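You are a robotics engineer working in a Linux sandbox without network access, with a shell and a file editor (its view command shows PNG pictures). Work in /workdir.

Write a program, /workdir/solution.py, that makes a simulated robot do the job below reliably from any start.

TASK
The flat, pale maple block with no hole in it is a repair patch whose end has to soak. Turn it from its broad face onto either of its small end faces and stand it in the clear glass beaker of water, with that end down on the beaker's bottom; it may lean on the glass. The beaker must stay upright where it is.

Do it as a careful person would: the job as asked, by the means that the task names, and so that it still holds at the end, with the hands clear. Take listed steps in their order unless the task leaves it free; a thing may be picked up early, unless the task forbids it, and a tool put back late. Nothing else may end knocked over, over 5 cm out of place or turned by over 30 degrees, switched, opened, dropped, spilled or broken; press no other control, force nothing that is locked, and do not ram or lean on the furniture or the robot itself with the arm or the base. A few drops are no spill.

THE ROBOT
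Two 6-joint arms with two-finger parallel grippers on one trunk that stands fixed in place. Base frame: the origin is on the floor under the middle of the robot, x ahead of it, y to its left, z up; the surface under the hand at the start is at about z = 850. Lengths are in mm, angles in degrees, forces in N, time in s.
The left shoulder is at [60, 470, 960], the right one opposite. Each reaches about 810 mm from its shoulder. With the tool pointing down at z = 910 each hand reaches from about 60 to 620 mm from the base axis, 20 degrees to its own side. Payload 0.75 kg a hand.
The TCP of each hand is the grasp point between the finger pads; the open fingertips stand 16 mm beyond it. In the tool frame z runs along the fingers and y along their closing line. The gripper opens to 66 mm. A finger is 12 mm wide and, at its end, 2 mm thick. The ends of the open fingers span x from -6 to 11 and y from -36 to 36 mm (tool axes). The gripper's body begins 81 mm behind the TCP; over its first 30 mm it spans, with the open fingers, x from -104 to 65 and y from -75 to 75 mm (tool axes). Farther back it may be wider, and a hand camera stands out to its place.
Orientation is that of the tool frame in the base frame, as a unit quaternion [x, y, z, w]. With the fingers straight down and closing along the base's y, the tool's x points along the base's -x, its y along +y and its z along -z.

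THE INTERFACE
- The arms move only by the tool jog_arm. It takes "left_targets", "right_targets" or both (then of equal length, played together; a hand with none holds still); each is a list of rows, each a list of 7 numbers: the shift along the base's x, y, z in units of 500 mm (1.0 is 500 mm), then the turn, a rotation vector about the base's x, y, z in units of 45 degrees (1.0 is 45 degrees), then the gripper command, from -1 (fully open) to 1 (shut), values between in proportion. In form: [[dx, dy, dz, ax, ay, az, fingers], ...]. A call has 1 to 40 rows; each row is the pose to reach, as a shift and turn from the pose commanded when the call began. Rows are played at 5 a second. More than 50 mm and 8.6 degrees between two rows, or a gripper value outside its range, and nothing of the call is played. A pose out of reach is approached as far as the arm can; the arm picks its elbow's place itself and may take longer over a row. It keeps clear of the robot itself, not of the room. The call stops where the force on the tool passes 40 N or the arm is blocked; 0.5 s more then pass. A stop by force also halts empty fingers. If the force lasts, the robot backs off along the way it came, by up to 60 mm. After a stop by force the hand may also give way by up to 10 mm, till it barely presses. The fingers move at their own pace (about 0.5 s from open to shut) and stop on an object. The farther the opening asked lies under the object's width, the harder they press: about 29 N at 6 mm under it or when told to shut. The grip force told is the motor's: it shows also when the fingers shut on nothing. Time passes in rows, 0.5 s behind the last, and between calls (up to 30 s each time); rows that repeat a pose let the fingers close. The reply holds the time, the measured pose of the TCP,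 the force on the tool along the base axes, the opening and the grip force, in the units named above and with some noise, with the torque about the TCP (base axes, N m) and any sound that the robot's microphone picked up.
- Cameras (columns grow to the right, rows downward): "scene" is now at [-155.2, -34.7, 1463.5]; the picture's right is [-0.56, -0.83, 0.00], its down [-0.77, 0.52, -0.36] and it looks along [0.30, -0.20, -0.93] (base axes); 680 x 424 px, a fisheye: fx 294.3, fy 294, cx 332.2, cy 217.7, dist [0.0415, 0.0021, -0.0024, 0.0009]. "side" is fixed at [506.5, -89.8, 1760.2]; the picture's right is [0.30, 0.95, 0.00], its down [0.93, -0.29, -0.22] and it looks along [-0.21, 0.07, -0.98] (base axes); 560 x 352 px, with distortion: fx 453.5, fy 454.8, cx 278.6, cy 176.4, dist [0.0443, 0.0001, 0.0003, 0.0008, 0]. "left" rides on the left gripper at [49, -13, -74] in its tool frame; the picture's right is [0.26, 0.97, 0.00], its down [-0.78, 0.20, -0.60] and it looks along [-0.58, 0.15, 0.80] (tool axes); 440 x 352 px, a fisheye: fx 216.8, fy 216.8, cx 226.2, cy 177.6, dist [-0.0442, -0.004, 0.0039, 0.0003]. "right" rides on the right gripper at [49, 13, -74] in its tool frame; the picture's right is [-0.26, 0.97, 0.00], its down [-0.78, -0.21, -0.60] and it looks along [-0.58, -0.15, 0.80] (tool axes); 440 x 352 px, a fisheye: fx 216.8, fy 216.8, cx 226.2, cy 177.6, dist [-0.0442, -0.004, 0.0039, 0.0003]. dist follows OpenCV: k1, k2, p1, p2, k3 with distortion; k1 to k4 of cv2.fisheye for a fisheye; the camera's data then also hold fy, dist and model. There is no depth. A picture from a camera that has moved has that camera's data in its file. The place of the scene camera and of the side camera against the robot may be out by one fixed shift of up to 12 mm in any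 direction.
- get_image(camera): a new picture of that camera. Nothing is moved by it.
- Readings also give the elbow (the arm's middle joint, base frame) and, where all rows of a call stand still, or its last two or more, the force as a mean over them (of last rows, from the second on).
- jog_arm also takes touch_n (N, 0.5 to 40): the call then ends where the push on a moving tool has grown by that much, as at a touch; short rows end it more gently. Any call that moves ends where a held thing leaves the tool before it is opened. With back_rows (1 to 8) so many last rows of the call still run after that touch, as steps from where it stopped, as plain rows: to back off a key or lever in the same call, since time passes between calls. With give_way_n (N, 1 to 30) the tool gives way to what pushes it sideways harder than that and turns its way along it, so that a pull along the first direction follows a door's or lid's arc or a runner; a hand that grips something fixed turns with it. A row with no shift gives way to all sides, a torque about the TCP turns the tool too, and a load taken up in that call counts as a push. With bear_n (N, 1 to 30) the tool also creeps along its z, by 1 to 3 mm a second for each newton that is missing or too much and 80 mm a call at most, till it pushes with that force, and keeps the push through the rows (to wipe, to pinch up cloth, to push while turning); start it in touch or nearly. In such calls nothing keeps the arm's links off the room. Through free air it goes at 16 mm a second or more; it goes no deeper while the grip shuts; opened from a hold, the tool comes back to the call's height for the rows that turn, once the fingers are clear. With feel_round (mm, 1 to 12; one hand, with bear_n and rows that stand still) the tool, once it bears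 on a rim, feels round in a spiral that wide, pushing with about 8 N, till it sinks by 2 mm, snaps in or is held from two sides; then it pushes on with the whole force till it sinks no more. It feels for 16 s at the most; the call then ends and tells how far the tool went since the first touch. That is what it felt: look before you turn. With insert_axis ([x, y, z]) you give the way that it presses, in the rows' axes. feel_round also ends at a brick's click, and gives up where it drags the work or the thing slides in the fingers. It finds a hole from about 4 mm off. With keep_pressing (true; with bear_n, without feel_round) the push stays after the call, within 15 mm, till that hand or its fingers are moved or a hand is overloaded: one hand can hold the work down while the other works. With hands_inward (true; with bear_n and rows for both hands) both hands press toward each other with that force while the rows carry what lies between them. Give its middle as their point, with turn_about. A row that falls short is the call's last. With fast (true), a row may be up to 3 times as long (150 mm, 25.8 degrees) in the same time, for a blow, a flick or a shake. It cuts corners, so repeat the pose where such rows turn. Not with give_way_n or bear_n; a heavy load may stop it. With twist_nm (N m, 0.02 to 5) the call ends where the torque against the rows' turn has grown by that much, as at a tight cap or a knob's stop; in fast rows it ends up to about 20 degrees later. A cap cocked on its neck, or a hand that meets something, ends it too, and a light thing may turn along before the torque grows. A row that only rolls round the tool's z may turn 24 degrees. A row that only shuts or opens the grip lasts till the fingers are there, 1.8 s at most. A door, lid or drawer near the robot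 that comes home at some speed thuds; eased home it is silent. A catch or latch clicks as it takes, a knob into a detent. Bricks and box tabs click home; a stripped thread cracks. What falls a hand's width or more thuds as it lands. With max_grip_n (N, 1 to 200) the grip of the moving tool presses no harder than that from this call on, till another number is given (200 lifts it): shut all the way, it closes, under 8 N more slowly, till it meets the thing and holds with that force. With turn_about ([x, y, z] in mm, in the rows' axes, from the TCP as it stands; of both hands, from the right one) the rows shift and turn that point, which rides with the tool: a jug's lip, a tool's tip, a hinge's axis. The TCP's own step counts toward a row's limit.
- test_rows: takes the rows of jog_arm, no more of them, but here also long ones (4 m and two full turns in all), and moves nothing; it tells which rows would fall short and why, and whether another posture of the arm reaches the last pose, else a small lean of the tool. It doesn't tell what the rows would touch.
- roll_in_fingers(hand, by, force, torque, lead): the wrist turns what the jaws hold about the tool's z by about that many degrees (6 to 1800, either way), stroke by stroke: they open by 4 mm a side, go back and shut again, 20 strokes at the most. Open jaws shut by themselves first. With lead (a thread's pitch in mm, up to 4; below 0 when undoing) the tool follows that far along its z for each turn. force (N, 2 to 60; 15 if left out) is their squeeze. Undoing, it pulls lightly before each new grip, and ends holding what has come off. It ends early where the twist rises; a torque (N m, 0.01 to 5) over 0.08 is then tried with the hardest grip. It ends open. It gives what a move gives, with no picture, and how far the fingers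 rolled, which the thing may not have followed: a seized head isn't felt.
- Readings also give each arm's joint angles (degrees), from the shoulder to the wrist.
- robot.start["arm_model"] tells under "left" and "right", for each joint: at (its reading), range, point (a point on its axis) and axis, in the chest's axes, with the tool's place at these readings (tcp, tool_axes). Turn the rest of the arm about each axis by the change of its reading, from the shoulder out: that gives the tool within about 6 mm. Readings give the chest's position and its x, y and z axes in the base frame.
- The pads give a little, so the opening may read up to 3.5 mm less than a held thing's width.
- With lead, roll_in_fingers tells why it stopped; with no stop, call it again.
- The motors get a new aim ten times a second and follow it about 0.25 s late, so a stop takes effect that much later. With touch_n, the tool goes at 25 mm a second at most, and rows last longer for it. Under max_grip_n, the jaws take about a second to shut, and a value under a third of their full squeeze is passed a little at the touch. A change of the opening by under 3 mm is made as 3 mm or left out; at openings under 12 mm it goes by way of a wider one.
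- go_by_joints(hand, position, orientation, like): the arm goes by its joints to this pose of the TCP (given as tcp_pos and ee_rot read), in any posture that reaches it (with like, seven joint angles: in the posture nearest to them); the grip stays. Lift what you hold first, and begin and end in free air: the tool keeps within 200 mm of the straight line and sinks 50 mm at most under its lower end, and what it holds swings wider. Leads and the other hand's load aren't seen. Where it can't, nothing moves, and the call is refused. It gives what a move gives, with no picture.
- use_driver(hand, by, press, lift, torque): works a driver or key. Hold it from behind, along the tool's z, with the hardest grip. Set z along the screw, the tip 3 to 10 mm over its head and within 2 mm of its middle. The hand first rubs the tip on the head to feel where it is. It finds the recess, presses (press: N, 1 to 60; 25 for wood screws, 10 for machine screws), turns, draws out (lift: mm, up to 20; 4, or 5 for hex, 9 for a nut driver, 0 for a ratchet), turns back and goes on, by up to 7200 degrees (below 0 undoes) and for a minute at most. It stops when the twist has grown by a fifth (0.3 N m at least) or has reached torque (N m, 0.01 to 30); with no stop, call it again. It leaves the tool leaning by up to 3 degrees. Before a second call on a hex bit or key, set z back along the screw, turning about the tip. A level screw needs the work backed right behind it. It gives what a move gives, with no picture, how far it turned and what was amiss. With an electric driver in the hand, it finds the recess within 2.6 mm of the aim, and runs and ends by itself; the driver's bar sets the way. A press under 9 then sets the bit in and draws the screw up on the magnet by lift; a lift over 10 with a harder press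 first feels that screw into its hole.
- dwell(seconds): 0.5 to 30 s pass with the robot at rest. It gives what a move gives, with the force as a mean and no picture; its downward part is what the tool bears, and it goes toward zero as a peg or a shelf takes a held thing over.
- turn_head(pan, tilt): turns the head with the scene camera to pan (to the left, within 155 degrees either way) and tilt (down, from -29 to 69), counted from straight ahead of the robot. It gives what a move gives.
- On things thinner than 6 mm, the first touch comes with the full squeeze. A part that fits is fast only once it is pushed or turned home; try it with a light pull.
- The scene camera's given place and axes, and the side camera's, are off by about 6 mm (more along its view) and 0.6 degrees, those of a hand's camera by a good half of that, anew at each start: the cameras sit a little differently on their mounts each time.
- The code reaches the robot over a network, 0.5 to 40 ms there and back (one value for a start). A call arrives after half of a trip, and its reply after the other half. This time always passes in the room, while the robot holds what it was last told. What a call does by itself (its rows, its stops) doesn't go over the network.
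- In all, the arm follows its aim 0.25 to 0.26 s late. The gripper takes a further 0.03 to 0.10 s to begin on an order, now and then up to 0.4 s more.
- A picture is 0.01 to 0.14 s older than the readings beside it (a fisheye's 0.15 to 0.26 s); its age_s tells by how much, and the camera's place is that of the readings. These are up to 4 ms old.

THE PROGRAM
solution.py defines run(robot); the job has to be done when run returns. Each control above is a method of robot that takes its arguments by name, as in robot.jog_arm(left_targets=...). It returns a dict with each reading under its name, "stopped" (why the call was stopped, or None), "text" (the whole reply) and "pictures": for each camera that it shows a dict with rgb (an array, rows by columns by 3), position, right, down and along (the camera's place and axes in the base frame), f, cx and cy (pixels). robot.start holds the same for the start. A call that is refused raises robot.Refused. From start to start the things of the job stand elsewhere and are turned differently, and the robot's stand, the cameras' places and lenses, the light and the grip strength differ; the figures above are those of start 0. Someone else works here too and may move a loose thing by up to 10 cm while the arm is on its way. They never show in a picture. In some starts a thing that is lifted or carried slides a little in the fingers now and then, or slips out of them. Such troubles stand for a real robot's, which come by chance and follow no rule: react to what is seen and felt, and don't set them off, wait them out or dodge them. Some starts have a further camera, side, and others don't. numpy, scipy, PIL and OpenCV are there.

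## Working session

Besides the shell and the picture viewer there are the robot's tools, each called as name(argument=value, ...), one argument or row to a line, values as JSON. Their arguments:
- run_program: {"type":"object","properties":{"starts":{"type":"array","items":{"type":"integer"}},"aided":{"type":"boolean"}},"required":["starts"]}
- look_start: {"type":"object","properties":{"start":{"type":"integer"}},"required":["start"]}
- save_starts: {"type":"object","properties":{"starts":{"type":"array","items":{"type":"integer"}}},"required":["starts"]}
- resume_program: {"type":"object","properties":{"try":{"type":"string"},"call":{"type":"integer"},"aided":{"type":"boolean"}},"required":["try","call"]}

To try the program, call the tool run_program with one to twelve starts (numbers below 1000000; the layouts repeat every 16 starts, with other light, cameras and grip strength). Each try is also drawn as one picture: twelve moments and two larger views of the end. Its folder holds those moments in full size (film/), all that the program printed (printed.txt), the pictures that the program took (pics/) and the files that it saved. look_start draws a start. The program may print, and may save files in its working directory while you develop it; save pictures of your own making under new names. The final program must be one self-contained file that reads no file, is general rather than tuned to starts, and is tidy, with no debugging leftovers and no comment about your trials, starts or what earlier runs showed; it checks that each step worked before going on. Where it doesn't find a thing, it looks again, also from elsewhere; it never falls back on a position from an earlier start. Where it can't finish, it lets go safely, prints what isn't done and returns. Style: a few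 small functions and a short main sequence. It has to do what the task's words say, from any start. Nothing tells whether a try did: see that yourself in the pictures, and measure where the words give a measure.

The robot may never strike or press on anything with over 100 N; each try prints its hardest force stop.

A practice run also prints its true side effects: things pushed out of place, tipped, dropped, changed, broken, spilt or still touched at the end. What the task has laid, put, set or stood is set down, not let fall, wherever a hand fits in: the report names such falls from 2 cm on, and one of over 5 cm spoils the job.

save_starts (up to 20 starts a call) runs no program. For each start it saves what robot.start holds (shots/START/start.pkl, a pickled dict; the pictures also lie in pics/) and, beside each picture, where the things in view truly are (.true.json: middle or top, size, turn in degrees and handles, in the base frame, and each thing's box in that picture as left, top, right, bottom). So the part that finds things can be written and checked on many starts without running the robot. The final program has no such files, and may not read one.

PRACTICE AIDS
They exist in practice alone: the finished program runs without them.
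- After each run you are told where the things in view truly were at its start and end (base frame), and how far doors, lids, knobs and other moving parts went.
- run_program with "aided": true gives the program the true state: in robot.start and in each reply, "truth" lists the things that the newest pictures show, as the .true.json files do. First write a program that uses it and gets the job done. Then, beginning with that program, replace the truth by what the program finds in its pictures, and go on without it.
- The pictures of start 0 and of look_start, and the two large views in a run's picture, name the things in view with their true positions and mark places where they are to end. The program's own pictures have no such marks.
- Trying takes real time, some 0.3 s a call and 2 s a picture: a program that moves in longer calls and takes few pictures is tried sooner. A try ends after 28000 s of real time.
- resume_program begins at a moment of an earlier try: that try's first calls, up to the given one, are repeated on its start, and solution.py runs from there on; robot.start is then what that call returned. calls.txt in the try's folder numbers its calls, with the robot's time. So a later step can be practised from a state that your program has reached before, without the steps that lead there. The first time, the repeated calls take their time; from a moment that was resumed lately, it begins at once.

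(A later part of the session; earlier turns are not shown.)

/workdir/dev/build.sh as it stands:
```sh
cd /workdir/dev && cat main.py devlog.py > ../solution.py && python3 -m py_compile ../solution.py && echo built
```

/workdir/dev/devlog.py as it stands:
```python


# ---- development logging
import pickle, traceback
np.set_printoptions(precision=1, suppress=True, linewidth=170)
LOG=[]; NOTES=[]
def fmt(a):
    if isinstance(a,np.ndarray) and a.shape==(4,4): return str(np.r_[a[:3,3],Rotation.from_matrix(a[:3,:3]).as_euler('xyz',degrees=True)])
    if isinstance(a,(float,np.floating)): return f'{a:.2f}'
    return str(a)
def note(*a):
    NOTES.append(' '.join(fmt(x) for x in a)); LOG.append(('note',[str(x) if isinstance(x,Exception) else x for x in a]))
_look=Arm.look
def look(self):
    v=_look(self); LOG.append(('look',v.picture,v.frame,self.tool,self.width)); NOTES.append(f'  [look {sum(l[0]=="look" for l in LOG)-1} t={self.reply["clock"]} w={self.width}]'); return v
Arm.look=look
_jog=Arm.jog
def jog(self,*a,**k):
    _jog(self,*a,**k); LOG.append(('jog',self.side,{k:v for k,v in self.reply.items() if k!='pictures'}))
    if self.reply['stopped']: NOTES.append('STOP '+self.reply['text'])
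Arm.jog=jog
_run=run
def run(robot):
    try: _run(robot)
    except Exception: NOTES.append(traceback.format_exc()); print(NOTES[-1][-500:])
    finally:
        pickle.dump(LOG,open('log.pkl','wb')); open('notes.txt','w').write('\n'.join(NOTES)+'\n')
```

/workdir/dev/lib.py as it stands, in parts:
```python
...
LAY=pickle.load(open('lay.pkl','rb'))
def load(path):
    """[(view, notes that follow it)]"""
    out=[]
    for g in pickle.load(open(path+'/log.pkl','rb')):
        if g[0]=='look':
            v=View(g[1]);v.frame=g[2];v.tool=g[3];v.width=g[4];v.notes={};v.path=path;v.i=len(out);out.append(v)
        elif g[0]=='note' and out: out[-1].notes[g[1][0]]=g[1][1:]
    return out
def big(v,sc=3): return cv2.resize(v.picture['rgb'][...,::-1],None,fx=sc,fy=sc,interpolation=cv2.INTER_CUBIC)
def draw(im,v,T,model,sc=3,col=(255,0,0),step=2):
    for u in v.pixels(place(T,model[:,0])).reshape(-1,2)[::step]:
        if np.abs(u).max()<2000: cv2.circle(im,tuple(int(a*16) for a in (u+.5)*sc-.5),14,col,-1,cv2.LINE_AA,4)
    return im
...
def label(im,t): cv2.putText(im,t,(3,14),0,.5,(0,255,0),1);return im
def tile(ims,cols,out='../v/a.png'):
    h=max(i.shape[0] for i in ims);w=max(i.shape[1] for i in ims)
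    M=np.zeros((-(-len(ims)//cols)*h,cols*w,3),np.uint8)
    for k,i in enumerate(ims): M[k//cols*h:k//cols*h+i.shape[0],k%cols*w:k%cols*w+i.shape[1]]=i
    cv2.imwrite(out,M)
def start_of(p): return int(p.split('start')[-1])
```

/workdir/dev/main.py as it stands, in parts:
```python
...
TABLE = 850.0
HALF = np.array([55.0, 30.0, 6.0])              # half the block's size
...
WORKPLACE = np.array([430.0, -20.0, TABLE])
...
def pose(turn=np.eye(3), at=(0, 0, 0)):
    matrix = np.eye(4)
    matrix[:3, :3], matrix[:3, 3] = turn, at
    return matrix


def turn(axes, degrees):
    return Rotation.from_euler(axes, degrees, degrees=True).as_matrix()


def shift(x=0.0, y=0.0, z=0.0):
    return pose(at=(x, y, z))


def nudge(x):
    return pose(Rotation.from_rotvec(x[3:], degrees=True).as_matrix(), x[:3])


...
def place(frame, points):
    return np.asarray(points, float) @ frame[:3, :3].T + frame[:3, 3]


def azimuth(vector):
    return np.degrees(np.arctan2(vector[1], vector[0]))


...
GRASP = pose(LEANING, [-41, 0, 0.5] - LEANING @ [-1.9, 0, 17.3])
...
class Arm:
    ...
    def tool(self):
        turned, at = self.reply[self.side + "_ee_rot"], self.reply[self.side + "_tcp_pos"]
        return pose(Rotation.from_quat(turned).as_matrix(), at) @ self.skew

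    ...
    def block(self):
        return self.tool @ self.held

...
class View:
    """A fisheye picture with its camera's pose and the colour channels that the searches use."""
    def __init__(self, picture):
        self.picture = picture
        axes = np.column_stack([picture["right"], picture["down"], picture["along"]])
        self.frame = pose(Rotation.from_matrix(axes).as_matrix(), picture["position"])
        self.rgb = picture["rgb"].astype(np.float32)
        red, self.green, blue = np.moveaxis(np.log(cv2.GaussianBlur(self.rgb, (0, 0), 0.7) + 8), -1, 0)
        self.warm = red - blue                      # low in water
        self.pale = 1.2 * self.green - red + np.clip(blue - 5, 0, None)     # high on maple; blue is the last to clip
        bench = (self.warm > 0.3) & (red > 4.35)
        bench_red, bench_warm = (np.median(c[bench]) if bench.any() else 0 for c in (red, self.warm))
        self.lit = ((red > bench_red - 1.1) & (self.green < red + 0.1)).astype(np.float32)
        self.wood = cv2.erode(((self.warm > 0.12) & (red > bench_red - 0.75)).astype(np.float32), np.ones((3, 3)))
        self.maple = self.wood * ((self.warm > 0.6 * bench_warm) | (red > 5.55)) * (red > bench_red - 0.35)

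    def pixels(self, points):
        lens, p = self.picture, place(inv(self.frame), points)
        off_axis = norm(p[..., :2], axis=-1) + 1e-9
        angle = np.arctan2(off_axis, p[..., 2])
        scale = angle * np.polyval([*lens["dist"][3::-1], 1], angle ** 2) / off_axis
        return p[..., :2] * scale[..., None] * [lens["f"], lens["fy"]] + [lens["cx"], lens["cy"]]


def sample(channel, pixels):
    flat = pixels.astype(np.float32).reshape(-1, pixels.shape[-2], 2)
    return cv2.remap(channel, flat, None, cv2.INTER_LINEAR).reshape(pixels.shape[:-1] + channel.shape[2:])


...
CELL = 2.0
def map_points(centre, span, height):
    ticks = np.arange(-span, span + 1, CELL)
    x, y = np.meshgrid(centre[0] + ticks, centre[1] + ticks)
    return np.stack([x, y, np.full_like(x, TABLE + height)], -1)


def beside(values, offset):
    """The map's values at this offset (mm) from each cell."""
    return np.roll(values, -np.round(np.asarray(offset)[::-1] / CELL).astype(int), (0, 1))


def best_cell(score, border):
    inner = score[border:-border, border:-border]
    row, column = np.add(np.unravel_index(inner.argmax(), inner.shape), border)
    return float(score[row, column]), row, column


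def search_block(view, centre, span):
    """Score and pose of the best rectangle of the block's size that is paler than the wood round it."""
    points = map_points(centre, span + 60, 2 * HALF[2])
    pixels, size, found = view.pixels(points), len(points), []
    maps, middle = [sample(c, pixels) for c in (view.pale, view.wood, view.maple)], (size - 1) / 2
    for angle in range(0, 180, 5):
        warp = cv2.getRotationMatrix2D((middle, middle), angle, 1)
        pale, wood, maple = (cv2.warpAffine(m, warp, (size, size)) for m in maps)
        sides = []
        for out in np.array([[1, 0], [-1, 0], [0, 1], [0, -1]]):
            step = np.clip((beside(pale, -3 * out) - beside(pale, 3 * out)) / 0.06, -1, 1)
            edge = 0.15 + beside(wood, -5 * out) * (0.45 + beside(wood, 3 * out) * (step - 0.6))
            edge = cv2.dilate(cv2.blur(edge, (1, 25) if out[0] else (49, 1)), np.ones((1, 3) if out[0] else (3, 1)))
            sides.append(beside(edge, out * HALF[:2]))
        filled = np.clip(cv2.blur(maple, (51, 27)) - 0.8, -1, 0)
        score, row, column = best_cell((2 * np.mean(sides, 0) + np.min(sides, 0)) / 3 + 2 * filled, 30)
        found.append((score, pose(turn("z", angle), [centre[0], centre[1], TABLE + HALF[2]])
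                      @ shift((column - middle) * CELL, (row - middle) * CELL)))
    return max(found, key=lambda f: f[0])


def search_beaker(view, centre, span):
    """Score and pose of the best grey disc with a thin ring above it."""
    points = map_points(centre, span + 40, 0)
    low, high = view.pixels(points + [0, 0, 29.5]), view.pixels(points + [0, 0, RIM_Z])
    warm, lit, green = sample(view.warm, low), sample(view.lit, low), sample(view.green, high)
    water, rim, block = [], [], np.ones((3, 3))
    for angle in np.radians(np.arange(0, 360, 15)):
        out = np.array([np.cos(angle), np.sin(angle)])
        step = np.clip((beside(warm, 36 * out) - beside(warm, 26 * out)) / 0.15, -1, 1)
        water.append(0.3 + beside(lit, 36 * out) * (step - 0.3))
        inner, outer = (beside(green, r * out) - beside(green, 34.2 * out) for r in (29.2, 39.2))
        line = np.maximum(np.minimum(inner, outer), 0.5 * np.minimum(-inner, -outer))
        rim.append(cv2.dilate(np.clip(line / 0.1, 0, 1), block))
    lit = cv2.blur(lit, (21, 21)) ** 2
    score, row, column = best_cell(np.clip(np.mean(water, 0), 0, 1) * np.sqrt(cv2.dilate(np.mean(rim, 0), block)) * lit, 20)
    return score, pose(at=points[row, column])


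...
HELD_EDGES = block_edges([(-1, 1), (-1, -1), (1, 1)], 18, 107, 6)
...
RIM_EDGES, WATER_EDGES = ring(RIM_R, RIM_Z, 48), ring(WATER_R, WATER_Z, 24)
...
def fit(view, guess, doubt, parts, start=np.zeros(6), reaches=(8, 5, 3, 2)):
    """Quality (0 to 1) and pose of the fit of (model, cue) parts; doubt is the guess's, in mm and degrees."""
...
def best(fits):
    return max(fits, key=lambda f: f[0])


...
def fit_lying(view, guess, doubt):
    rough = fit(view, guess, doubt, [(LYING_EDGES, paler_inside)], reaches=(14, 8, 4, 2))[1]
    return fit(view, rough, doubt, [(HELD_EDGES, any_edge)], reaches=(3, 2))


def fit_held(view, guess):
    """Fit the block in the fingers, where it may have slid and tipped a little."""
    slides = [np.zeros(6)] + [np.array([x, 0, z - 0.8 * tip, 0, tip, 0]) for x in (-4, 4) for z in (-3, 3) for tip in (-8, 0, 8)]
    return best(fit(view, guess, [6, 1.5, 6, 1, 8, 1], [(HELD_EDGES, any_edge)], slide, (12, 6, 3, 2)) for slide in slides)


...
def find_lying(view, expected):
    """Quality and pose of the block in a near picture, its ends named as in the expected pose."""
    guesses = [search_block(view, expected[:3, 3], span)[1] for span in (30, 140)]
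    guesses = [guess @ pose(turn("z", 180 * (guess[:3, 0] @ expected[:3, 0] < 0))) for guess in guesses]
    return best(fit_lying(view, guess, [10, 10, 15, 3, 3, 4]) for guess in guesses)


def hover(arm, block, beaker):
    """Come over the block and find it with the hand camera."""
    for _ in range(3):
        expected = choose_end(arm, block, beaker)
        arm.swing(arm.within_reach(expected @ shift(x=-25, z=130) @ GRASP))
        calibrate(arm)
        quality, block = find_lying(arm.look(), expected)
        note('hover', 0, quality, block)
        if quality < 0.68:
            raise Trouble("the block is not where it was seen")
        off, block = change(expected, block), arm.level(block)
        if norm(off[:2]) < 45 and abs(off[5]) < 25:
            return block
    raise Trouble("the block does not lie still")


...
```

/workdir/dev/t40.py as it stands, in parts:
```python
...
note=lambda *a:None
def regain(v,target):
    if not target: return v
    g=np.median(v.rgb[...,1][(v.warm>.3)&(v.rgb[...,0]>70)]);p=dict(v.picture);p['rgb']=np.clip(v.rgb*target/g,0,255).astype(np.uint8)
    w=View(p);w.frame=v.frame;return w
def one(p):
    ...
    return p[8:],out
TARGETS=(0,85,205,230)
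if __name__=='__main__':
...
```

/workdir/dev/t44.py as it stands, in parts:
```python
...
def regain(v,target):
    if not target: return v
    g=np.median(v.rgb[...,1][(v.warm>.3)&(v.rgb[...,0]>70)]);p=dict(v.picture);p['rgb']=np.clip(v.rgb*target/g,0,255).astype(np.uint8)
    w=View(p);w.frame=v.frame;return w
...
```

View /workdir/v/a.png

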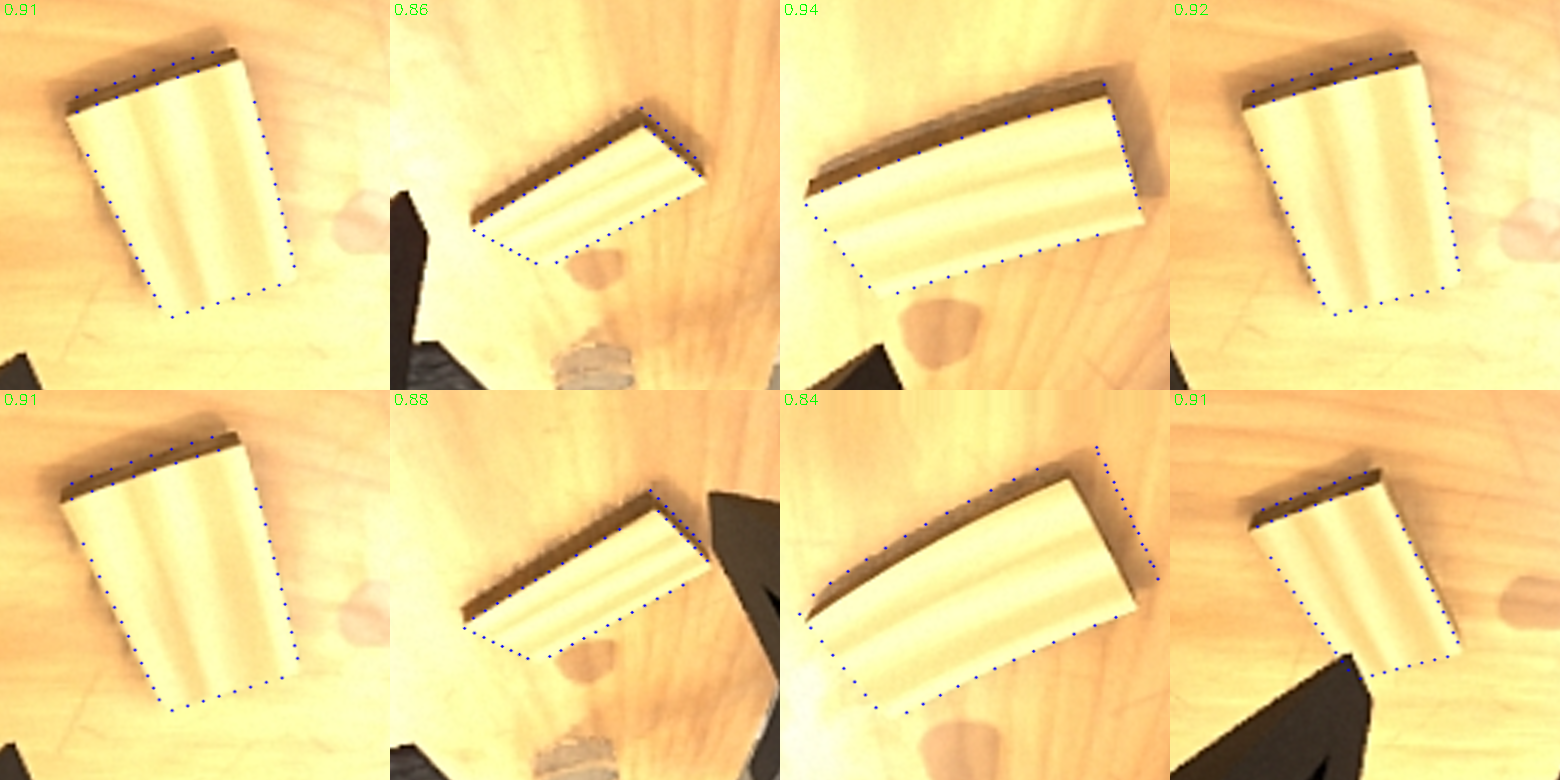

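```bash
cd /workdir/dev; cat > t45.py <<'E'
exec(open('t44.py').read().split("if __name__")[0])
from multiprocessing import Pool
np.set_printoptions(precision=2)
def feats(view,centre,span,T):
    red,green,blue=np.moveaxis(np.log(cv2.GaussianBlur(view.rgb,(0,0),0.7)+8),-1,0)
    points = map_points(centre, span + 60, 2 * HALF[2])
    pixels, size = view.pixels(points), len(points)
    maps, middle = [sample(c, pixels) for c in (1.2*green-red, view.wood, view.maple, blue-green, blue, blue-.7*green)], (size - 1) / 2
    R={k:[-9,-9,None] for k in VAR}
    for angle in range(0, 180, 5):
        warp = cv2.getRotationMatrix2D((middle, middle), angle, 1)
        pale, wood, maple, *grains = (cv2.warpAffine(m, warp, (size, size)) for m in maps)
        sides = []
        for out in np.array([[1, 0], [-1, 0], [0, 1], [0, -1]]):
            step = np.clip((beside(pale, -3 * out) - beside(pale, 3 * out)) / 0.06, -1, 1)
            edge = 0.15 + beside(wood, -5 * out) * (0.45 + beside(wood, 3 * out) * (step - 0.6))
            edge = cv2.dilate(cv2.blur(edge, (1, 25) if out[0] else (49, 1)), np.ones((1, 3) if out[0] else (3, 1)))
            sides.append(beside(edge, out * HALF[:2]))
        filled = np.clip(cv2.blur(maple, (51, 27)) - 0.8, -1, 0)
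        E=(2 * np.mean(sides, 0) + np.min(sides, 0)) / 3
        S={}
        for (gi,sc) in {v[:2] for v in VAR}:
            g=cv2.blur(grains[gi],(15,1))
            bend=np.abs(2*g-beside(g,[0,8])-beside(g,[0,-8]));g2=cv2.blur(grains[gi],(1,5));along=np.abs(2*g2-beside(g2,[8,0])-beside(g2,[-8,0]))
            S[gi,sc]=cv2.blur(wood*(np.clip(bend/sc,0,1)-np.clip(along/sc,0,1)),(47,23))
        c=place(inv(pose(turn('z',angle),[centre[0],centre[1],0])),T[:3,3])[:2]/CELL+middle
        yy,xx=np.mgrid[:size,:size];d=np.hypot(xx-c[0],yy-c[1])*CELL;da=abs((angle-azimuth(T[:3,0])+90)%180-90)
        ok=np.zeros((size,size),bool);ok[30:-30,30:-30]=1
        near=ok&(d<TOL)&(da<12);far=ok&~((d<TOL+15)&(da<25))
        for k in VAR:
            sc=(1-k[2])*E+k[2]*1.5*S[k[:2]]+2*filled
            if near.any(): R[k][0]=max(R[k][0],sc[near].max())
            R[k][1]=max(R[k][1],sc[far].max())
    return [R[k][:2] for k in VAR]
VAR=[(0,.06,0)]+[(g,s,w) for g,s in((0,.04),(0,.08),(1,.1),(1,.18),(2,.06),(2,.1)) for w in(.3,.5,.7)]
def scene(s):
    global TOL;TOL=35
    L=LAY[s%16];return feats(View(pickle.load(open(f'../shots/{s}/start.pkl','rb'))['pictures']['scene']),WORKPLACE,300,pose(turn('z',L[1]),L[0]))
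def hand(a):
    global TOL;TOL=14
    (n,p,f,T),t=a;v=View(p);v.frame=f;return feats(regain(v,t),T[:3,3]+[9,7,0],140,T)
if __name__=='__main__':
    D=pickle.load(open('hov.pkl','rb'));res={}
    with Pool(2) as pool:
        res['scene']=np.array(pool.map(scene,range(156)))
        for t in(0,212,230): res[t]=np.array(pool.map(hand,[(d,t) for d in D]))
    for i,k in enumerate(VAR):
        print(k,end=' ')
        for n,r in res.items():
            m=np.sort(r[:,i,0]-r[:,i,1]);print('|',n,m[[0,2,6]],'%.2f'%r[:,i,0].min(),end=' ')
        print()
    pickle.dump(res,open('res45.pkl','wb'))
E
export OMP_NUM_THREADS=1; time python3 t45.py
```

```text
(0, 0.06, 0) | scene [-0.02  0.12  0.2 ] 0.58 | 0 [-0.29 -0.2   0.01] 0.45 | 212 [-0.33 -0.23 -0.08] 0.39 | 230 [-0.68 -0.28 -0.15] -0.08 
(0, 0.04, 0.3) | scene [0.25 0.27 0.31] 0.69 | 0 [0.11 0.17 0.24] 0.63 | 212 [0.08 0.09 0.18] 0.57 | 230 [-0.61 -0.1   0.12] -0.05 
(0, 0.04, 0.5) | scene [0.18 0.21 0.27] 0.74 | 0 [0.12 0.2  0.24] 0.75 | 212 [0.16 0.16 0.21] 0.66 | 230 [-0.57 -0.04  0.13] -0.03 
(0, 0.04, 0.7) | scene [0.12 0.17 0.2 ] 0.77 | 0 [0.13 0.18 0.25] 0.87 | 212 [0.15 0.18 0.2 ] 0.77 | 230 [-0.5  -0.07  0.14] 0.08 
(0, 0.08, 0.3) | scene [0.18 0.24 0.3 ] 0.61 | 0 [0.11 0.17 0.25] 0.64 | 212 [0.1  0.17 0.19] 0.59 | 230 [-0.58 -0.04  0.17] -0.03 
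(0, 0.08, 0.5) | scene [0.08 0.18 0.24] 0.66 | 0 [0.11 0.22 0.25] 0.75 | 212 [0.17 0.18 0.24] 0.71 | 230 [-0.52 -0.    0.18] 0.00 
(0, 0.08, 0.7) | scene [-0.01  0.12  0.13] 0.73 | 0 [0.11 0.2  0.25] 0.85 | 212 [0.18 0.2  0.23] 0.85 | 230 [-0.36 -0.01  0.17] 0.15 
(1, 0.1, 0.3) | scene [0.21 0.25 0.26] 0.71 | 0 [0.1  0.12 0.23] 0.65 | 212 [0.05 0.08 0.12] 0.61 | 230 [-0.7  -0.14  0.05] -0.03 
(1, 0.1, 0.5) | scene [0.2  0.21 0.24] 0.81 | 0 [0.09 0.16 0.21] 0.77 | 212 [0.15 0.16 0.18] 0.74 | 230 [-0.71 -0.13  0.08] 0.01 
(1, 0.1, 0.7) | scene [0.14 0.16 0.19] 0.90 | 0 [0.09 0.15 0.19] 0.87 | 212 [0.12 0.17 0.19] 0.87 | 230 [-0.64 -0.14  0.09] 0.12 
(1, 0.18, 0.3) | scene [0.2  0.25 0.27] 0.67 | 0 [0.1  0.14 0.22] 0.65 | 212 [0.06 0.13 0.15] 0.60 | 230 [-0.67 -0.11  0.09] -0.03 
(1, 0.18, 0.5) | scene [0.16 0.19 0.23] 0.75 | 0 [0.09 0.18 0.2 ] 0.75 | 212 [0.12 0.17 0.2 ] 0.73 | 230 [-0.68 -0.13  0.15] -0.00 
(1, 0.18, 0.7) | scene [0.1  0.14 0.17] 0.84 | 0 [0.09 0.14 0.17] 0.86 | 212 [0.08 0.15 0.17] 0.86 | 230 [-0.58 -0.18  0.13] 0.13 
(2, 0.06, 0.3) | scene [0.24 0.26 0.29] 0.70 | 0 [0.11 0.16 0.23] 0.65 | 212 [0.08 0.09 0.16] 0.59 | 230 [-0.66 -0.12  0.09] -0.03 
(2, 0.06, 0.5) | scene [0.18 0.22 0.26] 0.79 | 0 [0.11 0.2  0.21] 0.77 | 212 [0.14 0.17 0.2 ] 0.72 | 230 [-0.65 -0.09  0.13] -0.01 
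(2, 0.06, 0.7) | scene [0.12 0.18 0.2 ] 0.85 | 0 [0.11 0.17 0.21] 0.87 | 212 [0.11 0.18 0.21] 0.84 | 230 [-0.57 -0.13  0.13] 0.11 
(2, 0.1, 0.3) | scene [0.22 0.25 0.3 ] 0.66 | 0 [0.1  0.16 0.24] 0.65 | 212 [0.09 0.15 0.19] 0.60 | 230 [-0.63 -0.07  0.14] -0.03 
(2, 0.1, 0.5) | scene [0.18 0.22 0.26] 0.73 | 0 [0.09 0.19 0.22] 0.77 | 212 [0.14 0.17 0.23] 0.73 | 230 [-0.61 -0.07  0.19] 0.01 
(2, 0.1, 0.7) | scene [0.12 0.18 0.2 ] 0.82 | 0 [0.1  0.15 0.19] 0.87 | 212 [0.11 0.16 0.2 ] 0.87 | 230 [-0.48 -0.12  0.17] 0.15 
real	1m32.489s
user	2m57.243s
sys	0m0.880s
```

```bash
cd /workdir/dev; python3 - <<'E'
s=open('t45.py').read()
s=s.replace("(1.2*green-red, view.wood, view.maple, blue-green, blue, blue-.7*green)","(1.2*green-red, wood0, view.maple, blue-green)")
s=s.replace("    points = map","    bench_red=np.median(red[(view.warm>.3)&(red>4.35)]);wood0=cv2.erode((((view.warm > 0.12)|(red>5.55)) & (red > bench_red - 0.75)).astype(np.float32), np.ones((3, 3)))\n    points = map")
s=s.replace("+2*filled\n","+[0,2*filled,2*np.clip(cv2.blur(wood, (51, 27)) - 0.8, -1, 0),np.clip(cv2.blur(wood, (51, 27)) - 0.9, -1, 0)][k[3]]\n")
s=s.replace("VAR=[(0,.06,0)]+[(g,s,w) for g,s in((0,.04),(0,.08),(1,.1),(1,.18),(2,.06),(2,.1)) for w in(.3,.5,.7)]","VAR=[(0,s,w,f) for s in(.04,.06) for w in(.4,.5) for f in range(4)]")
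open('t45.py','w').write(s)
E
export OMP_NUM_THREADS=1; time python3 t45.py
```

```text
(0, 0.04, 0.4, 0) | scene [0.2  0.24 0.28] 0.72 | 0 [0.17 0.2  0.24] 0.69 | 212 [0.13 0.15 0.2 ] 0.62 | 230 [0.12 0.16 0.18] 0.65 
(0, 0.04, 0.4, 1) | scene [0.22 0.24 0.29] 0.72 | 0 [0.17 0.2  0.24] 0.69 | 212 [0.13 0.15 0.2 ] 0.62 | 230 [-0.3   0.05  0.16] 0.25 
(0, 0.04, 0.4, 2) | scene [0.2  0.24 0.28] 0.72 | 0 [0.17 0.2  0.24] 0.69 | 212 [0.13 0.15 0.2 ] 0.62 | 230 [0.12 0.16 0.18] 0.65 
(0, 0.04, 0.4, 3) | scene [0.2  0.24 0.28] 0.72 | 0 [0.17 0.2  0.24] 0.69 | 212 [0.13 0.15 0.2 ] 0.62 | 230 [0.12 0.16 0.18] 0.65 
(0, 0.04, 0.5, 0) | scene [0.18 0.21 0.27] 0.74 | 0 [0.16 0.2  0.24] 0.75 | 212 [0.16 0.16 0.2 ] 0.66 | 230 [0.16 0.19 0.2 ] 0.68 
(0, 0.04, 0.5, 1) | scene [0.18 0.21 0.27] 0.74 | 0 [0.16 0.2  0.24] 0.75 | 212 [0.16 0.16 0.2 ] 0.66 | 230 [-0.26  0.07  0.19] 0.29 
(0, 0.04, 0.5, 2) | scene [0.18 0.21 0.27] 0.74 | 0 [0.16 0.2  0.24] 0.75 | 212 [0.16 0.16 0.2 ] 0.66 | 230 [0.16 0.19 0.2 ] 0.68 
(0, 0.04, 0.5, 3) | scene [0.21 0.23 0.27] 0.74 | 0 [0.16 0.2  0.24] 0.75 | 212 [0.16 0.16 0.2 ] 0.66 | 230 [0.16 0.19 0.2 ] 0.68 
(0, 0.06, 0.4, 0) | scene [0.15 0.23 0.27] 0.69 | 0 [0.16 0.21 0.25] 0.70 | 212 [0.15 0.18 0.22] 0.65 | 230 [0.17 0.19 0.22] 0.70 
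(0, 0.06, 0.4, 1) | scene [0.16 0.23 0.28] 0.69 | 0 [0.16 0.21 0.25] 0.70 | 212 [0.15 0.18 0.22] 0.65 | 230 [-0.26  0.08  0.2 ] 0.29 
(0, 0.06, 0.4, 2) | scene [0.15 0.23 0.27] 0.69 | 0 [0.16 0.21 0.25] 0.70 | 212 [0.15 0.18 0.22] 0.65 | 230 [0.17 0.19 0.22] 0.70 
(0, 0.06, 0.4, 3) | scene [0.15 0.23 0.28] 0.69 | 0 [0.16 0.21 0.25] 0.70 | 212 [0.15 0.18 0.22] 0.65 | 230 [0.17 0.19 0.22] 0.70 
(0, 0.06, 0.5, 0) | scene [0.12 0.2  0.25] 0.73 | 0 [0.16 0.23 0.24] 0.77 | 212 [0.17 0.17 0.23] 0.70 | 230 [0.17 0.2  0.23] 0.76 
(0, 0.06, 0.5, 1) | scene [0.13 0.2  0.26] 0.73 | 0 [0.16 0.23 0.24] 0.77 | 212 [0.17 0.17 0.23] 0.70 | 230 [-0.2   0.09  0.22] 0.34 
(0, 0.06, 0.5, 2) | scene [0.12 0.2  0.26] 0.73 | 0 [0.16 0.23 0.24] 0.77 | 212 [0.17 0.17 0.23] 0.70 | 230 [0.17 0.2  0.23] 0.76 
(0, 0.06, 0.5, 3) | scene [0.17 0.21 0.26] 0.73 | 0 [0.16 0.23 0.24] 0.77 | 212 [0.17 0.17 0.23] 0.70 | 230 [0.17 0.2  0.23] 0.76 
real	1m38.622s
user	3m7.721s
sys	0m2.063s
```

```bash
cd /workdir/dev; cp main.py main_v3.py; python3 - <<'E'
s=open('main.py').read()
a=s.index("        self.warm = red - blue ");b=s.index("    def pixels(self")
s=s[:a]+'''        self.warm = red - blue                      # low in water
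        self.pale = 1.2 * self.green - red          # higher on maple than on the bench
        self.grain = blue - self.green              # striped on maple, even in glare
        bench = (self.warm > 0.3) & (red > 4.35)
        bright = red - (np.median(red[bench]) if bench.any() else 0)
        self.lit = ((bright > -1.1) & (self.green < red + 0.1)).astype(np.float32)
        wood = (bright > -0.75) & ((self.warm > 0.12) | (red > 5.55))
        self.wood = cv2.erode(wood.astype(np.float32), np.ones((3, 3)))

'''+s[b:]
a=s.index("def search_block(");b=s.index("def search_beaker(")
s=s[:a]+'''def outlined(pale, wood):
    """How well a rectangle of the block's size round each cell is paler than the wood beyond it."""
    sides = []
    for out in np.array([[1, 0], [-1, 0], [0, 1], [0, -1]]):
        step = np.clip((beside(pale, -3 * out) - beside(pale, 3 * out)) / 0.06, -1, 1)
        edge = 0.15 + beside(wood, -5 * out) * (0.45 + beside(wood, 3 * out) * (step - 0.6))
        edge = cv2.dilate(cv2.blur(edge, (1, 25) if out[0] else (49, 1)), np.ones((1, 3) if out[0] else (3, 1)))
        sides.append(beside(edge, out * HALF[:2]))
    return (2 * np.mean(sides, 0) + np.min(sides, 0)) / 3


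def striped(grain, wood):
    """How well that rectangle is filled with lengthwise stripes."""
    def ripple(values, step):
        return np.clip(np.abs(2 * values - beside(values, step) - beside(values, -np.array(step))) / 0.04, 0, 1)

    across, along = ripple(cv2.blur(grain, (15, 1)), [0, 8]), ripple(cv2.blur(grain, (1, 5)), [8, 0])
    return cv2.blur(wood * (across - along), (47, 23))


def search_block(view, centre, span):
    """Score and pose of the place that looks most like the lying block."""
    points = map_points(centre, span + 60, 2 * HALF[2])
    pixels, size, found = view.pixels(points), len(points), []
    maps, middle = [sample(c, pixels) for c in (view.pale, view.grain, view.wood)], (size - 1) / 2
    for angle in range(0, 180, 5):
        warp = cv2.getRotationMatrix2D((middle, middle), angle, 1)
        pale, grain, wood = (cv2.warpAffine(m, warp, (size, size)) for m in maps)
        score, row, column = best_cell(0.6 * (outlined(pale, wood) + striped(grain, wood)), 30)
        axes = pose(turn("z", angle), [centre[0], centre[1], TABLE + HALF[2]])
        found.append((score, axes @ shift((column - middle) * CELL, (row - middle) * CELL)))
    return best(found)


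'''+s[b:]
open('main.py','w').write(s)
E
sh build.sh; cat > t46.py <<'E'
exec(open('t44.py').read().split("if __name__")[0])
from multiprocessing import Pool
np.set_printoptions(precision=2)
def routes(v,g,doubt):
    a=fit_lying(v,g,doubt)
    b=fit(v,g,doubt,[(HELD_EDGES,any_edge)],reaches=(8,5,3,2))
    c=best(fit(v,g,doubt,[(HELD_EDGES,any_edge)],np.array([x,y,0,0,0,0.]),reaches=(8,5,3,2)) for x in(-5,5) for y in(-4,4))
    return [a,b,c,best([a,b]),best([a,c])]
def hand(a):
    (n,p,f,T),t=a;v=View(p);v.frame=f;v=regain(v,t)
    g=search_block(v,T[:3,3]+[9,7,0],140)[1];g=g@pose(turn('z',180*(g[:3,0]@T[:3,0]<0)))
    return [(q,norm((F-T)[:3,3]),np.degrees(norm((F-T)[:3,2]))) for q,F in routes(v,g,[10,10,15,3,3,4])]
if __name__=='__main__':
    D=pickle.load(open('hov.pkl','rb'));D=[d for d in D if d[0] not in('40/1','40/2','40/5','40/6')][:-8]+[D[-8],D[-5],D[-4],D[-1]]
    with Pool(2) as pool:
        for t in(0,90,212,230):
            r=np.array(pool.map(hand,[(d,t) for d in D]))
            for i in range(5): print(t,i,'q',np.sort(r[:,i,0])[:4],'err',np.sort(r[:,i,1])[-5:],'tilt',np.sort(r[:,i,2])[-3:],[D[k][0] for k in np.argsort(r[:,i,1])[-2:]])
E
export OMP_NUM_THREADS=1; time python3 t46.py
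```

```text
built
0 0 q [0.74 0.75 0.75 0.76] err [2.71 2.74 2.97 3.39 4.44] tilt [1.13 2.57 2.93] ['40/9', '009_start12/1']
0 1 q [0.53 0.71 0.71 0.73] err [ 4.85  5.17  6.74  7.12 13.99] tilt [ 3.43 15.55 17.04] ['40/6', '40/4']
0 2 q [0.75 0.75 0.75 0.76] err [2.7  2.74 3.04 3.72 4.44] tilt [2.22 2.9  3.32] ['40/9', '009_start12/1']
0 3 q [0.74 0.75 0.75 0.76] err [2.71 2.74 2.97 3.88 4.44] tilt [1.13 2.57 2.93] ['40/9', '009_start12/1']
0 4 q [0.75 0.75 0.75 0.76] err [2.74 2.74 2.97 3.39 4.44] tilt [2.57 2.93 3.32] ['40/9', '009_start12/1']
90 0 q [0.71 0.74 0.74 0.74] err [2.36 2.69 2.72 2.98 4.26] tilt [1.25 2.81 2.96] ['40/4', '009_start12/1']
90 1 q [0.51 0.66 0.69 0.69] err [ 5.    5.96 11.6  13.17 14.94] tilt [14.89 15.57 17.1 ] ['40/4', '40/6']
90 2 q [0.71 0.73 0.74 0.74] err [2.25 2.73 3.07 3.49 4.23] tilt [2.39 2.95 3.04] ['40/9', '009_start12/1']
90 3 q [0.71 0.74 0.74 0.74] err [2.36 2.69 2.72 2.98 4.26] tilt [1.25 2.81 2.96] ['40/4', '009_start12/1']
90 4 q [0.71 0.74 0.74 0.74] err [2.36 2.69 2.72 3.07 4.26] tilt [1.36 2.81 2.96] ['40/4', '009_start12/1']
212 0 q [0.72 0.73 0.75 0.75] err [3.19 3.39 3.46 5.34 7.75] tilt [2.8  3.56 6.89] ['009_start12/1', '40/9']
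212 1 q [0.5  0.56 0.63 0.67] err [ 5.55  7.98 11.09 12.69 21.81] tilt [ 7.72 13.94 17.28] ['40/4', '015_start28/4']
212 2 q [0.6  0.72 0.72 0.73] err [ 3.56  5.23  8.22 20.23 33.39] tilt [ 6.66  8.28 16.38] ['009_start2/1', '009_start12/1']
212 3 q [0.72 0.73 0.75 0.75] err [3.19 3.39 3.46 5.34 7.98] tilt [2.8  3.56 6.67] ['009_start12/1', '40/9']
212 4 q [0.72 0.73 0.75 0.75] err [ 3.39  3.56  5.34  8.22 20.23] tilt [2.8  3.63 6.66] ['40/9', '009_start2/1']
230 0 q [0.5  0.6  0.67 0.69] err [4.27 4.31 5.59 5.59 8.83] tilt [ 7.05  7.71 11.83] ['016_start25/1', '40/9']
230 1 q [0.34 0.53 0.64 0.66] err [16.56 17.76 17.99 22.95 36.77] tilt [ 7.09  8.18 12.73] ['009_start5/5', '016_start17/4']
230 2 q [0.51 0.62 0.63 0.66] err [ 8.27 12.19 12.67 18.27 34.  ] tilt [ 8.95 11.67 11.91] ['009_start2/1', '015_start18/4']
230 3 q [0.67 0.7  0.7  0.72] err [4.01 4.08 4.27 4.31 6.74] tilt [3.09 5.81 7.05] ['009_start12/1', '40/9']
230 4 q [0.66 0.7  0.7  0.72] err [ 4.31  5.47  8.27  8.83 18.27] tilt [3.13 3.18 5.82] ['40/9', '009_start2/1']
real	0m44.434s
user	1m23.879s
sys	0m1.196s
```

```bash
cd /workdir/dev; python3 - <<'E'
s=open('main.py').read()
a=s.index("    guesses = [search_block(");b=s.index("def hover(")
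s=s[:a]+'''    guess = search_block(view, expected[:3, 3], 140)[1]
    guess = guess @ pose(turn("z", 180 * (guess[:3, 0] @ expected[:3, 0] < 0)))
    return fit_lying(view, guess, [10, 10, 15, 3, 3, 4])


'''+s[b:]
open('main.py','w').write(s)
E
sh build.sh; sed -i 's/TARGETS=(0,85,205,230)/TARGETS=(0,95,190,212)/' t40.py; export OMP_NUM_THREADS=1; python3 t40.py 016 020
```

```text
built
bench green 0
   hover q [(0.75, '39'), (0.76, '30'), (0.83, '27')] err [(0.1, '39'), (0.0, '17'), (0.0, '34')]
   p60 q [(0.77, '17'), (0.77, '39'), (0.8, '32')] err [(0.1, '33'), (0.0, '33'), (0.0, '17')]
   p0 q [(0.67, '17'), (0.68, '44'), (0.7, '17')] err [(2.7, '44'), (0.1, '39'), (0.0, '17')]
   lift q [(0.66, '30'), (0.67, '39'), (0.68, '29')] err [(0.1, '38'), (0.1, '39'), (0.1, '19')]
   hpeek q [(0.77, '33'), (0.8, '37'), (0.81, '34')] err [(0.1, '35'), (0.1, '26'), (0.0, '17')]
   peek q [(0.56, '29'), (0.58, '32'), (0.59, '17')] err [(0.5, '29'), (0.3, '38'), (0.3, '33')]
   hins q [(0.84, '30'), (0.84, '34'), (0.84, '37')] err [(0.2, '36'), (0.2, '33'), (0.1, '35')]
   rim q [(0.42, '29'), (0.53, '17'), (0.55, '17')] err [(0.3, '33'), (0.2, '17'), (0.1, '19')]
bench green 95
   hover q [(0.71, '39'), (0.76, '30'), (0.82, '27')] err [(0.6, '41'), (0.4, '35'), (0.4, '34')]
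   p60 q [(0.73, '39'), (0.74, '17'), (0.78, '37')] err [(0.4, '41'), (0.3, '39'), (0.2, '34')]
   p0 q [(0.63, '17'), (0.67, '39'), (0.7, '33')] err [(1.2, '33'), (0.8, '33'), (0.7, '17')]
   lift q [(0.62, '30'), (0.62, '39'), (0.66, '29')] err [(0.2, '39'), (0.2, '19'), (0.2, '37')]
   hpeek q [(0.77, '33'), (0.79, '17'), (0.8, '34')] err [(0.9, '44'), (0.1, '35'), (0.1, '33')]
   peek q [(0.48, '29'), (0.52, '41'), (0.54, '37')] err [(0.6, '29'), (0.6, '19'), (0.3, '41')]
   hins q [(0.83, '32'), (0.83, '30'), (0.85, '36')] err [(0.3, '32'), (0.1, '35'), (0.1, '30')]
   rim q [(0.31, '29'), (0.48, '17'), (0.49, '38')] err [(0.2, '17'), (0.2, '33'), (0.2, '29')]
bench green 190
   hover q [(0.77, '30'), (0.78, '39'), (0.84, '27')] err [(3.2, '29'), (2.5, '24'), (2.5, '34')]
   p60 q [(0.79, '39'), (0.79, '32'), (0.8, '30')] err [(1.4, '37'), (1.3, '43'), (1.3, '17')]
   p0 q [(0.62, '34'), (0.62, '32'), (0.63, '39')] err [(4.9, '17'), (4.0, '33'), (3.5, '33')]
   lift q [(0.57, '32'), (0.62, '44'), (0.63, '29')] err [(4.9, '42'), (4.5, '25'), (3.9, '34')]
   hpeek q [(0.77, '34'), (0.78, '37'), (0.82, '19')] err [(1.5, '32'), (0.7, '36'), (0.5, '41')]
   peek q [(0.08, '32'), (0.16, '35'), (0.23, '19')] err [(128.8, '32'), (112.2, '35'), (65.6, '19')]
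   hins q [(0.8, '34'), (0.8, '37'), (0.81, '30')] err [(0.3, '32'), (0.3, '43'), (0.2, '34')]
   rim q [(0.46, '29'), (0.59, '17'), (0.6, '17')] err [(0.3, '33'), (0.2, '17'), (0.2, '17')]
bench green 212
   hover q [(0.73, '30'), (0.8, '32'), (0.8, '29')] err [(2.4, '37'), (2.4, '34'), (1.9, '32')]
   p60 q [(0.72, '32'), (0.78, '30'), (0.79, '29')] err [(1.6, '34'), (1.1, '29'), (1.0, '44')]
   p0 q [(0.54, '34'), (0.55, '39'), (0.58, '17')] err [(3.8, '33'), (3.1, '37'), (2.8, '17')]
   lift q [(0.54, '29'), (0.57, '19'), (0.6, '32')] err [(8.7, '35'), (4.7, '34'), (4.6, '39')]
   hpeek q [(0.77, '37'), (0.77, '34'), (0.8, '19')] err [(1.5, '32'), (0.8, '36'), (0.5, '41')]
   peek q [(0.11, '33'), (0.13, '33'), (0.13, '37')] err [(138.3, '32'), (122.5, '33'), (120.6, '33')]
   hins q [(0.81, '37'), (0.82, '34'), (0.84, '24')] err [(0.3, '32'), (0.2, '25'), (0.2, '36')]
   rim q [(0.48, '29'), (0.59, '17'), (0.59, '17')] err [(0.4, '33'), (0.4, '32'), (0.4, '17')]
```

```bash
cd /workdir/dev; python3 - <<'E'
s=open('t40.py').read()
s=s.replace("g=np.median(v.rgb[...,1][(v.warm>.3)&(v.rgb[...,0]>70)]);p=dict","g=green0(start_of(v.path));p=dict")
s=s.replace("def regain(","import functools\n@functools.cache\ndef green0(s):\n    v=View(pickle.load(open(f'../shots/{s}/start.pkl','rb'))['pictures']['right']);return np.median(v.rgb[...,1][(v.warm>.3)&(v.rgb[...,0]>70)])\ndef regain(")
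s=s.replace("TARGETS=(0,95,190,212)","TARGETS=(112,195,215)")
open('t40.py','w').write(s)
E
export OMP_NUM_THREADS=1; python3 t40.py 015 016 020
```

```text
bench green 112
   hover q [(0.73, '39'), (0.74, '23'), (0.74, '30')] err [(0.5, '28'), (0.3, '29'), (0.3, '43')]
   p60 q [(0.7, '23'), (0.75, '39'), (0.75, '28')] err [(0.3, '28'), (0.2, '41'), (0.2, '39')]
   p0 q [(0.65, '17'), (0.68, '39'), (0.68, '28')] err [(1.0, '17'), (0.2, '17'), (0.2, '33')]
   lift q [(0.61, '23'), (0.63, '30'), (0.63, '39')] err [(0.2, '39'), (0.2, '19'), (0.1, '35')]
   hpeek q [(0.77, '21'), (0.78, '33'), (0.8, '37')] err [(0.9, '44'), (0.1, '33'), (0.1, '35')]
   peek q [(0.47, '29'), (0.53, '37'), (0.54, '32')] err [(1.1, '28'), (0.5, '29'), (0.5, '21')]
   hins q [(0.79, '28'), (0.8, '16'), (0.83, '20')] err [(0.3, '22'), (0.2, '16'), (0.1, '26')]
   rim q [(0.33, '29'), (0.5, '17'), (0.5, '38')] err [(0.4, '14'), (0.3, '22'), (0.3, '17')]
bench green 195
   hover q [(0.78, '23'), (0.78, '30'), (0.79, '14')] err [(2.6, '34'), (2.5, '24'), (2.4, '22')]
   p60 q [(0.72, '17'), (0.72, '17'), (0.75, '23')] err [(1.7, '34'), (1.2, '32'), (0.9, '18')]
   p0 q [(0.56, '39'), (0.61, '17'), (0.66, '41')] err [(4.8, '17'), (3.9, '33'), (3.4, '33')]
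   lift q [(0.62, '24'), (0.66, '29'), (0.69, '23')] err [(4.4, '41'), (4.4, '25'), (0.5, '29')]
   hpeek q [(0.75, '34'), (0.77, '33'), (0.79, '21')] err [(0.6, '36'), (0.4, '15'), (0.3, '18')]
   peek q [(0.6, '29'), (0.61, '37'), (0.62, '18')] err [(2.0, '21'), (0.7, '37'), (0.6, '35')]
   hins q [(0.8, '34'), (0.81, '30'), (0.81, '28')] err [(0.2, '34'), (0.2, '37'), (0.2, '21')]
   rim q [(0.45, '29'), (0.59, '17'), (0.6, '17')] err [(0.3, '17'), (0.2, '33'), (0.2, '17')]
bench green 215
   hover q [(0.67, '39'), (0.73, '30'), (0.75, '17')] err [(3.6, '35'), (3.2, '37'), (2.8, '17')]
   p60 q [(0.61, '25'), (0.64, '39'), (0.65, '17')] err [(2.1, '39'), (1.7, '37'), (1.4, '18')]
   p0 q [(0.37, '39'), (0.4, '41'), (0.45, '24')] err [(3.9, '33'), (3.9, '41'), (3.8, '33')]
   lift q [(0.58, '29'), (0.58, '24'), (0.61, '32')] err [(8.7, '35'), (8.4, '19'), (8.3, '29')]
   hpeek q [(0.77, '34'), (0.77, '21'), (0.78, '32')] err [(0.6, '36'), (0.6, '41'), (0.4, '15')]
   peek q [(0.15, '19'), (0.42, '35'), (0.59, '37')] err [(65.4, '19'), (61.1, '35'), (1.3, '19')]
   hins q [(0.79, '34'), (0.8, '21'), (0.8, '37')] err [(0.3, '43'), (0.3, '34'), (0.3, '15')]
   rim q [(0.48, '29'), (0.58, '17'), (0.59, '17')] err [(0.4, '17'), (0.2, '33'), (0.2, '17')]
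```

```bash
cd /workdir/dev; cat > t47.py <<'E'
exec(open('t40.py').read().split('def one(')[0])
ims=[]
def first(V,f): return next((v for v in V if f(v.notes)),None)
def crop(im): return im[0:560,130:770]
for p in('020_start39','020_start41','016_start24'):
    v=first(load('../runs/'+p),lambda n:'pick' in n and n['pick'][0]==0 and n['pick'][1]>.6)
    o=v.notes['pick'][2];T=GRASP;T=pose(nudge(o)[:3,:3]@T[:3,:3],T[:3,3]+o[:3]);B=v.tool@inv(T);w=regain(v,215)
    q,F=fit_lying(w,B@nudge([1.5,-1.5,1,0,0,.5]),[4,4,4,1,1,1.5]);ims.append(label(crop(draw(big(w,2),w,F,HELD_EDGES,2,step=4)).copy(),f'{p} {q:.2f}'))
for p in('020_start35','016_start19','016_start29'):
    v=first(load('../runs/'+p),lambda n:'held' in n);B=v.tool@inv(GRASP)@nudge(v.notes['held'][1]);w=regain(v,215)
    q,F=fit_held(w,B@nudge([1.5,-.5,1,0,1,0]));ims.append(label(crop(draw(big(w,2),w,F,HELD_EDGES,2,step=4)).copy(),f'{p} {q:.2f}'))
for p in('020_start35','016_start19'):
    v=first(load('../runs/'+p),lambda n:'peek' in n);w=regain(v,215);K0=v.notes['peek'][2];s,F=search_beaker(w,K0[:3,3]+[9,7,0],140)
    ims.append(label(crop(draw(big(w,2),w,F,RIM_EDGES,2,step=2)).copy(),f'{p} {s:.2f}'))
tile([cv2.resize(i,None,fx=.75,fy=.75,interpolation=cv2.INTER_AREA) for i in ims],3)
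E
python3 t47.py
```

```text
(no output)
```

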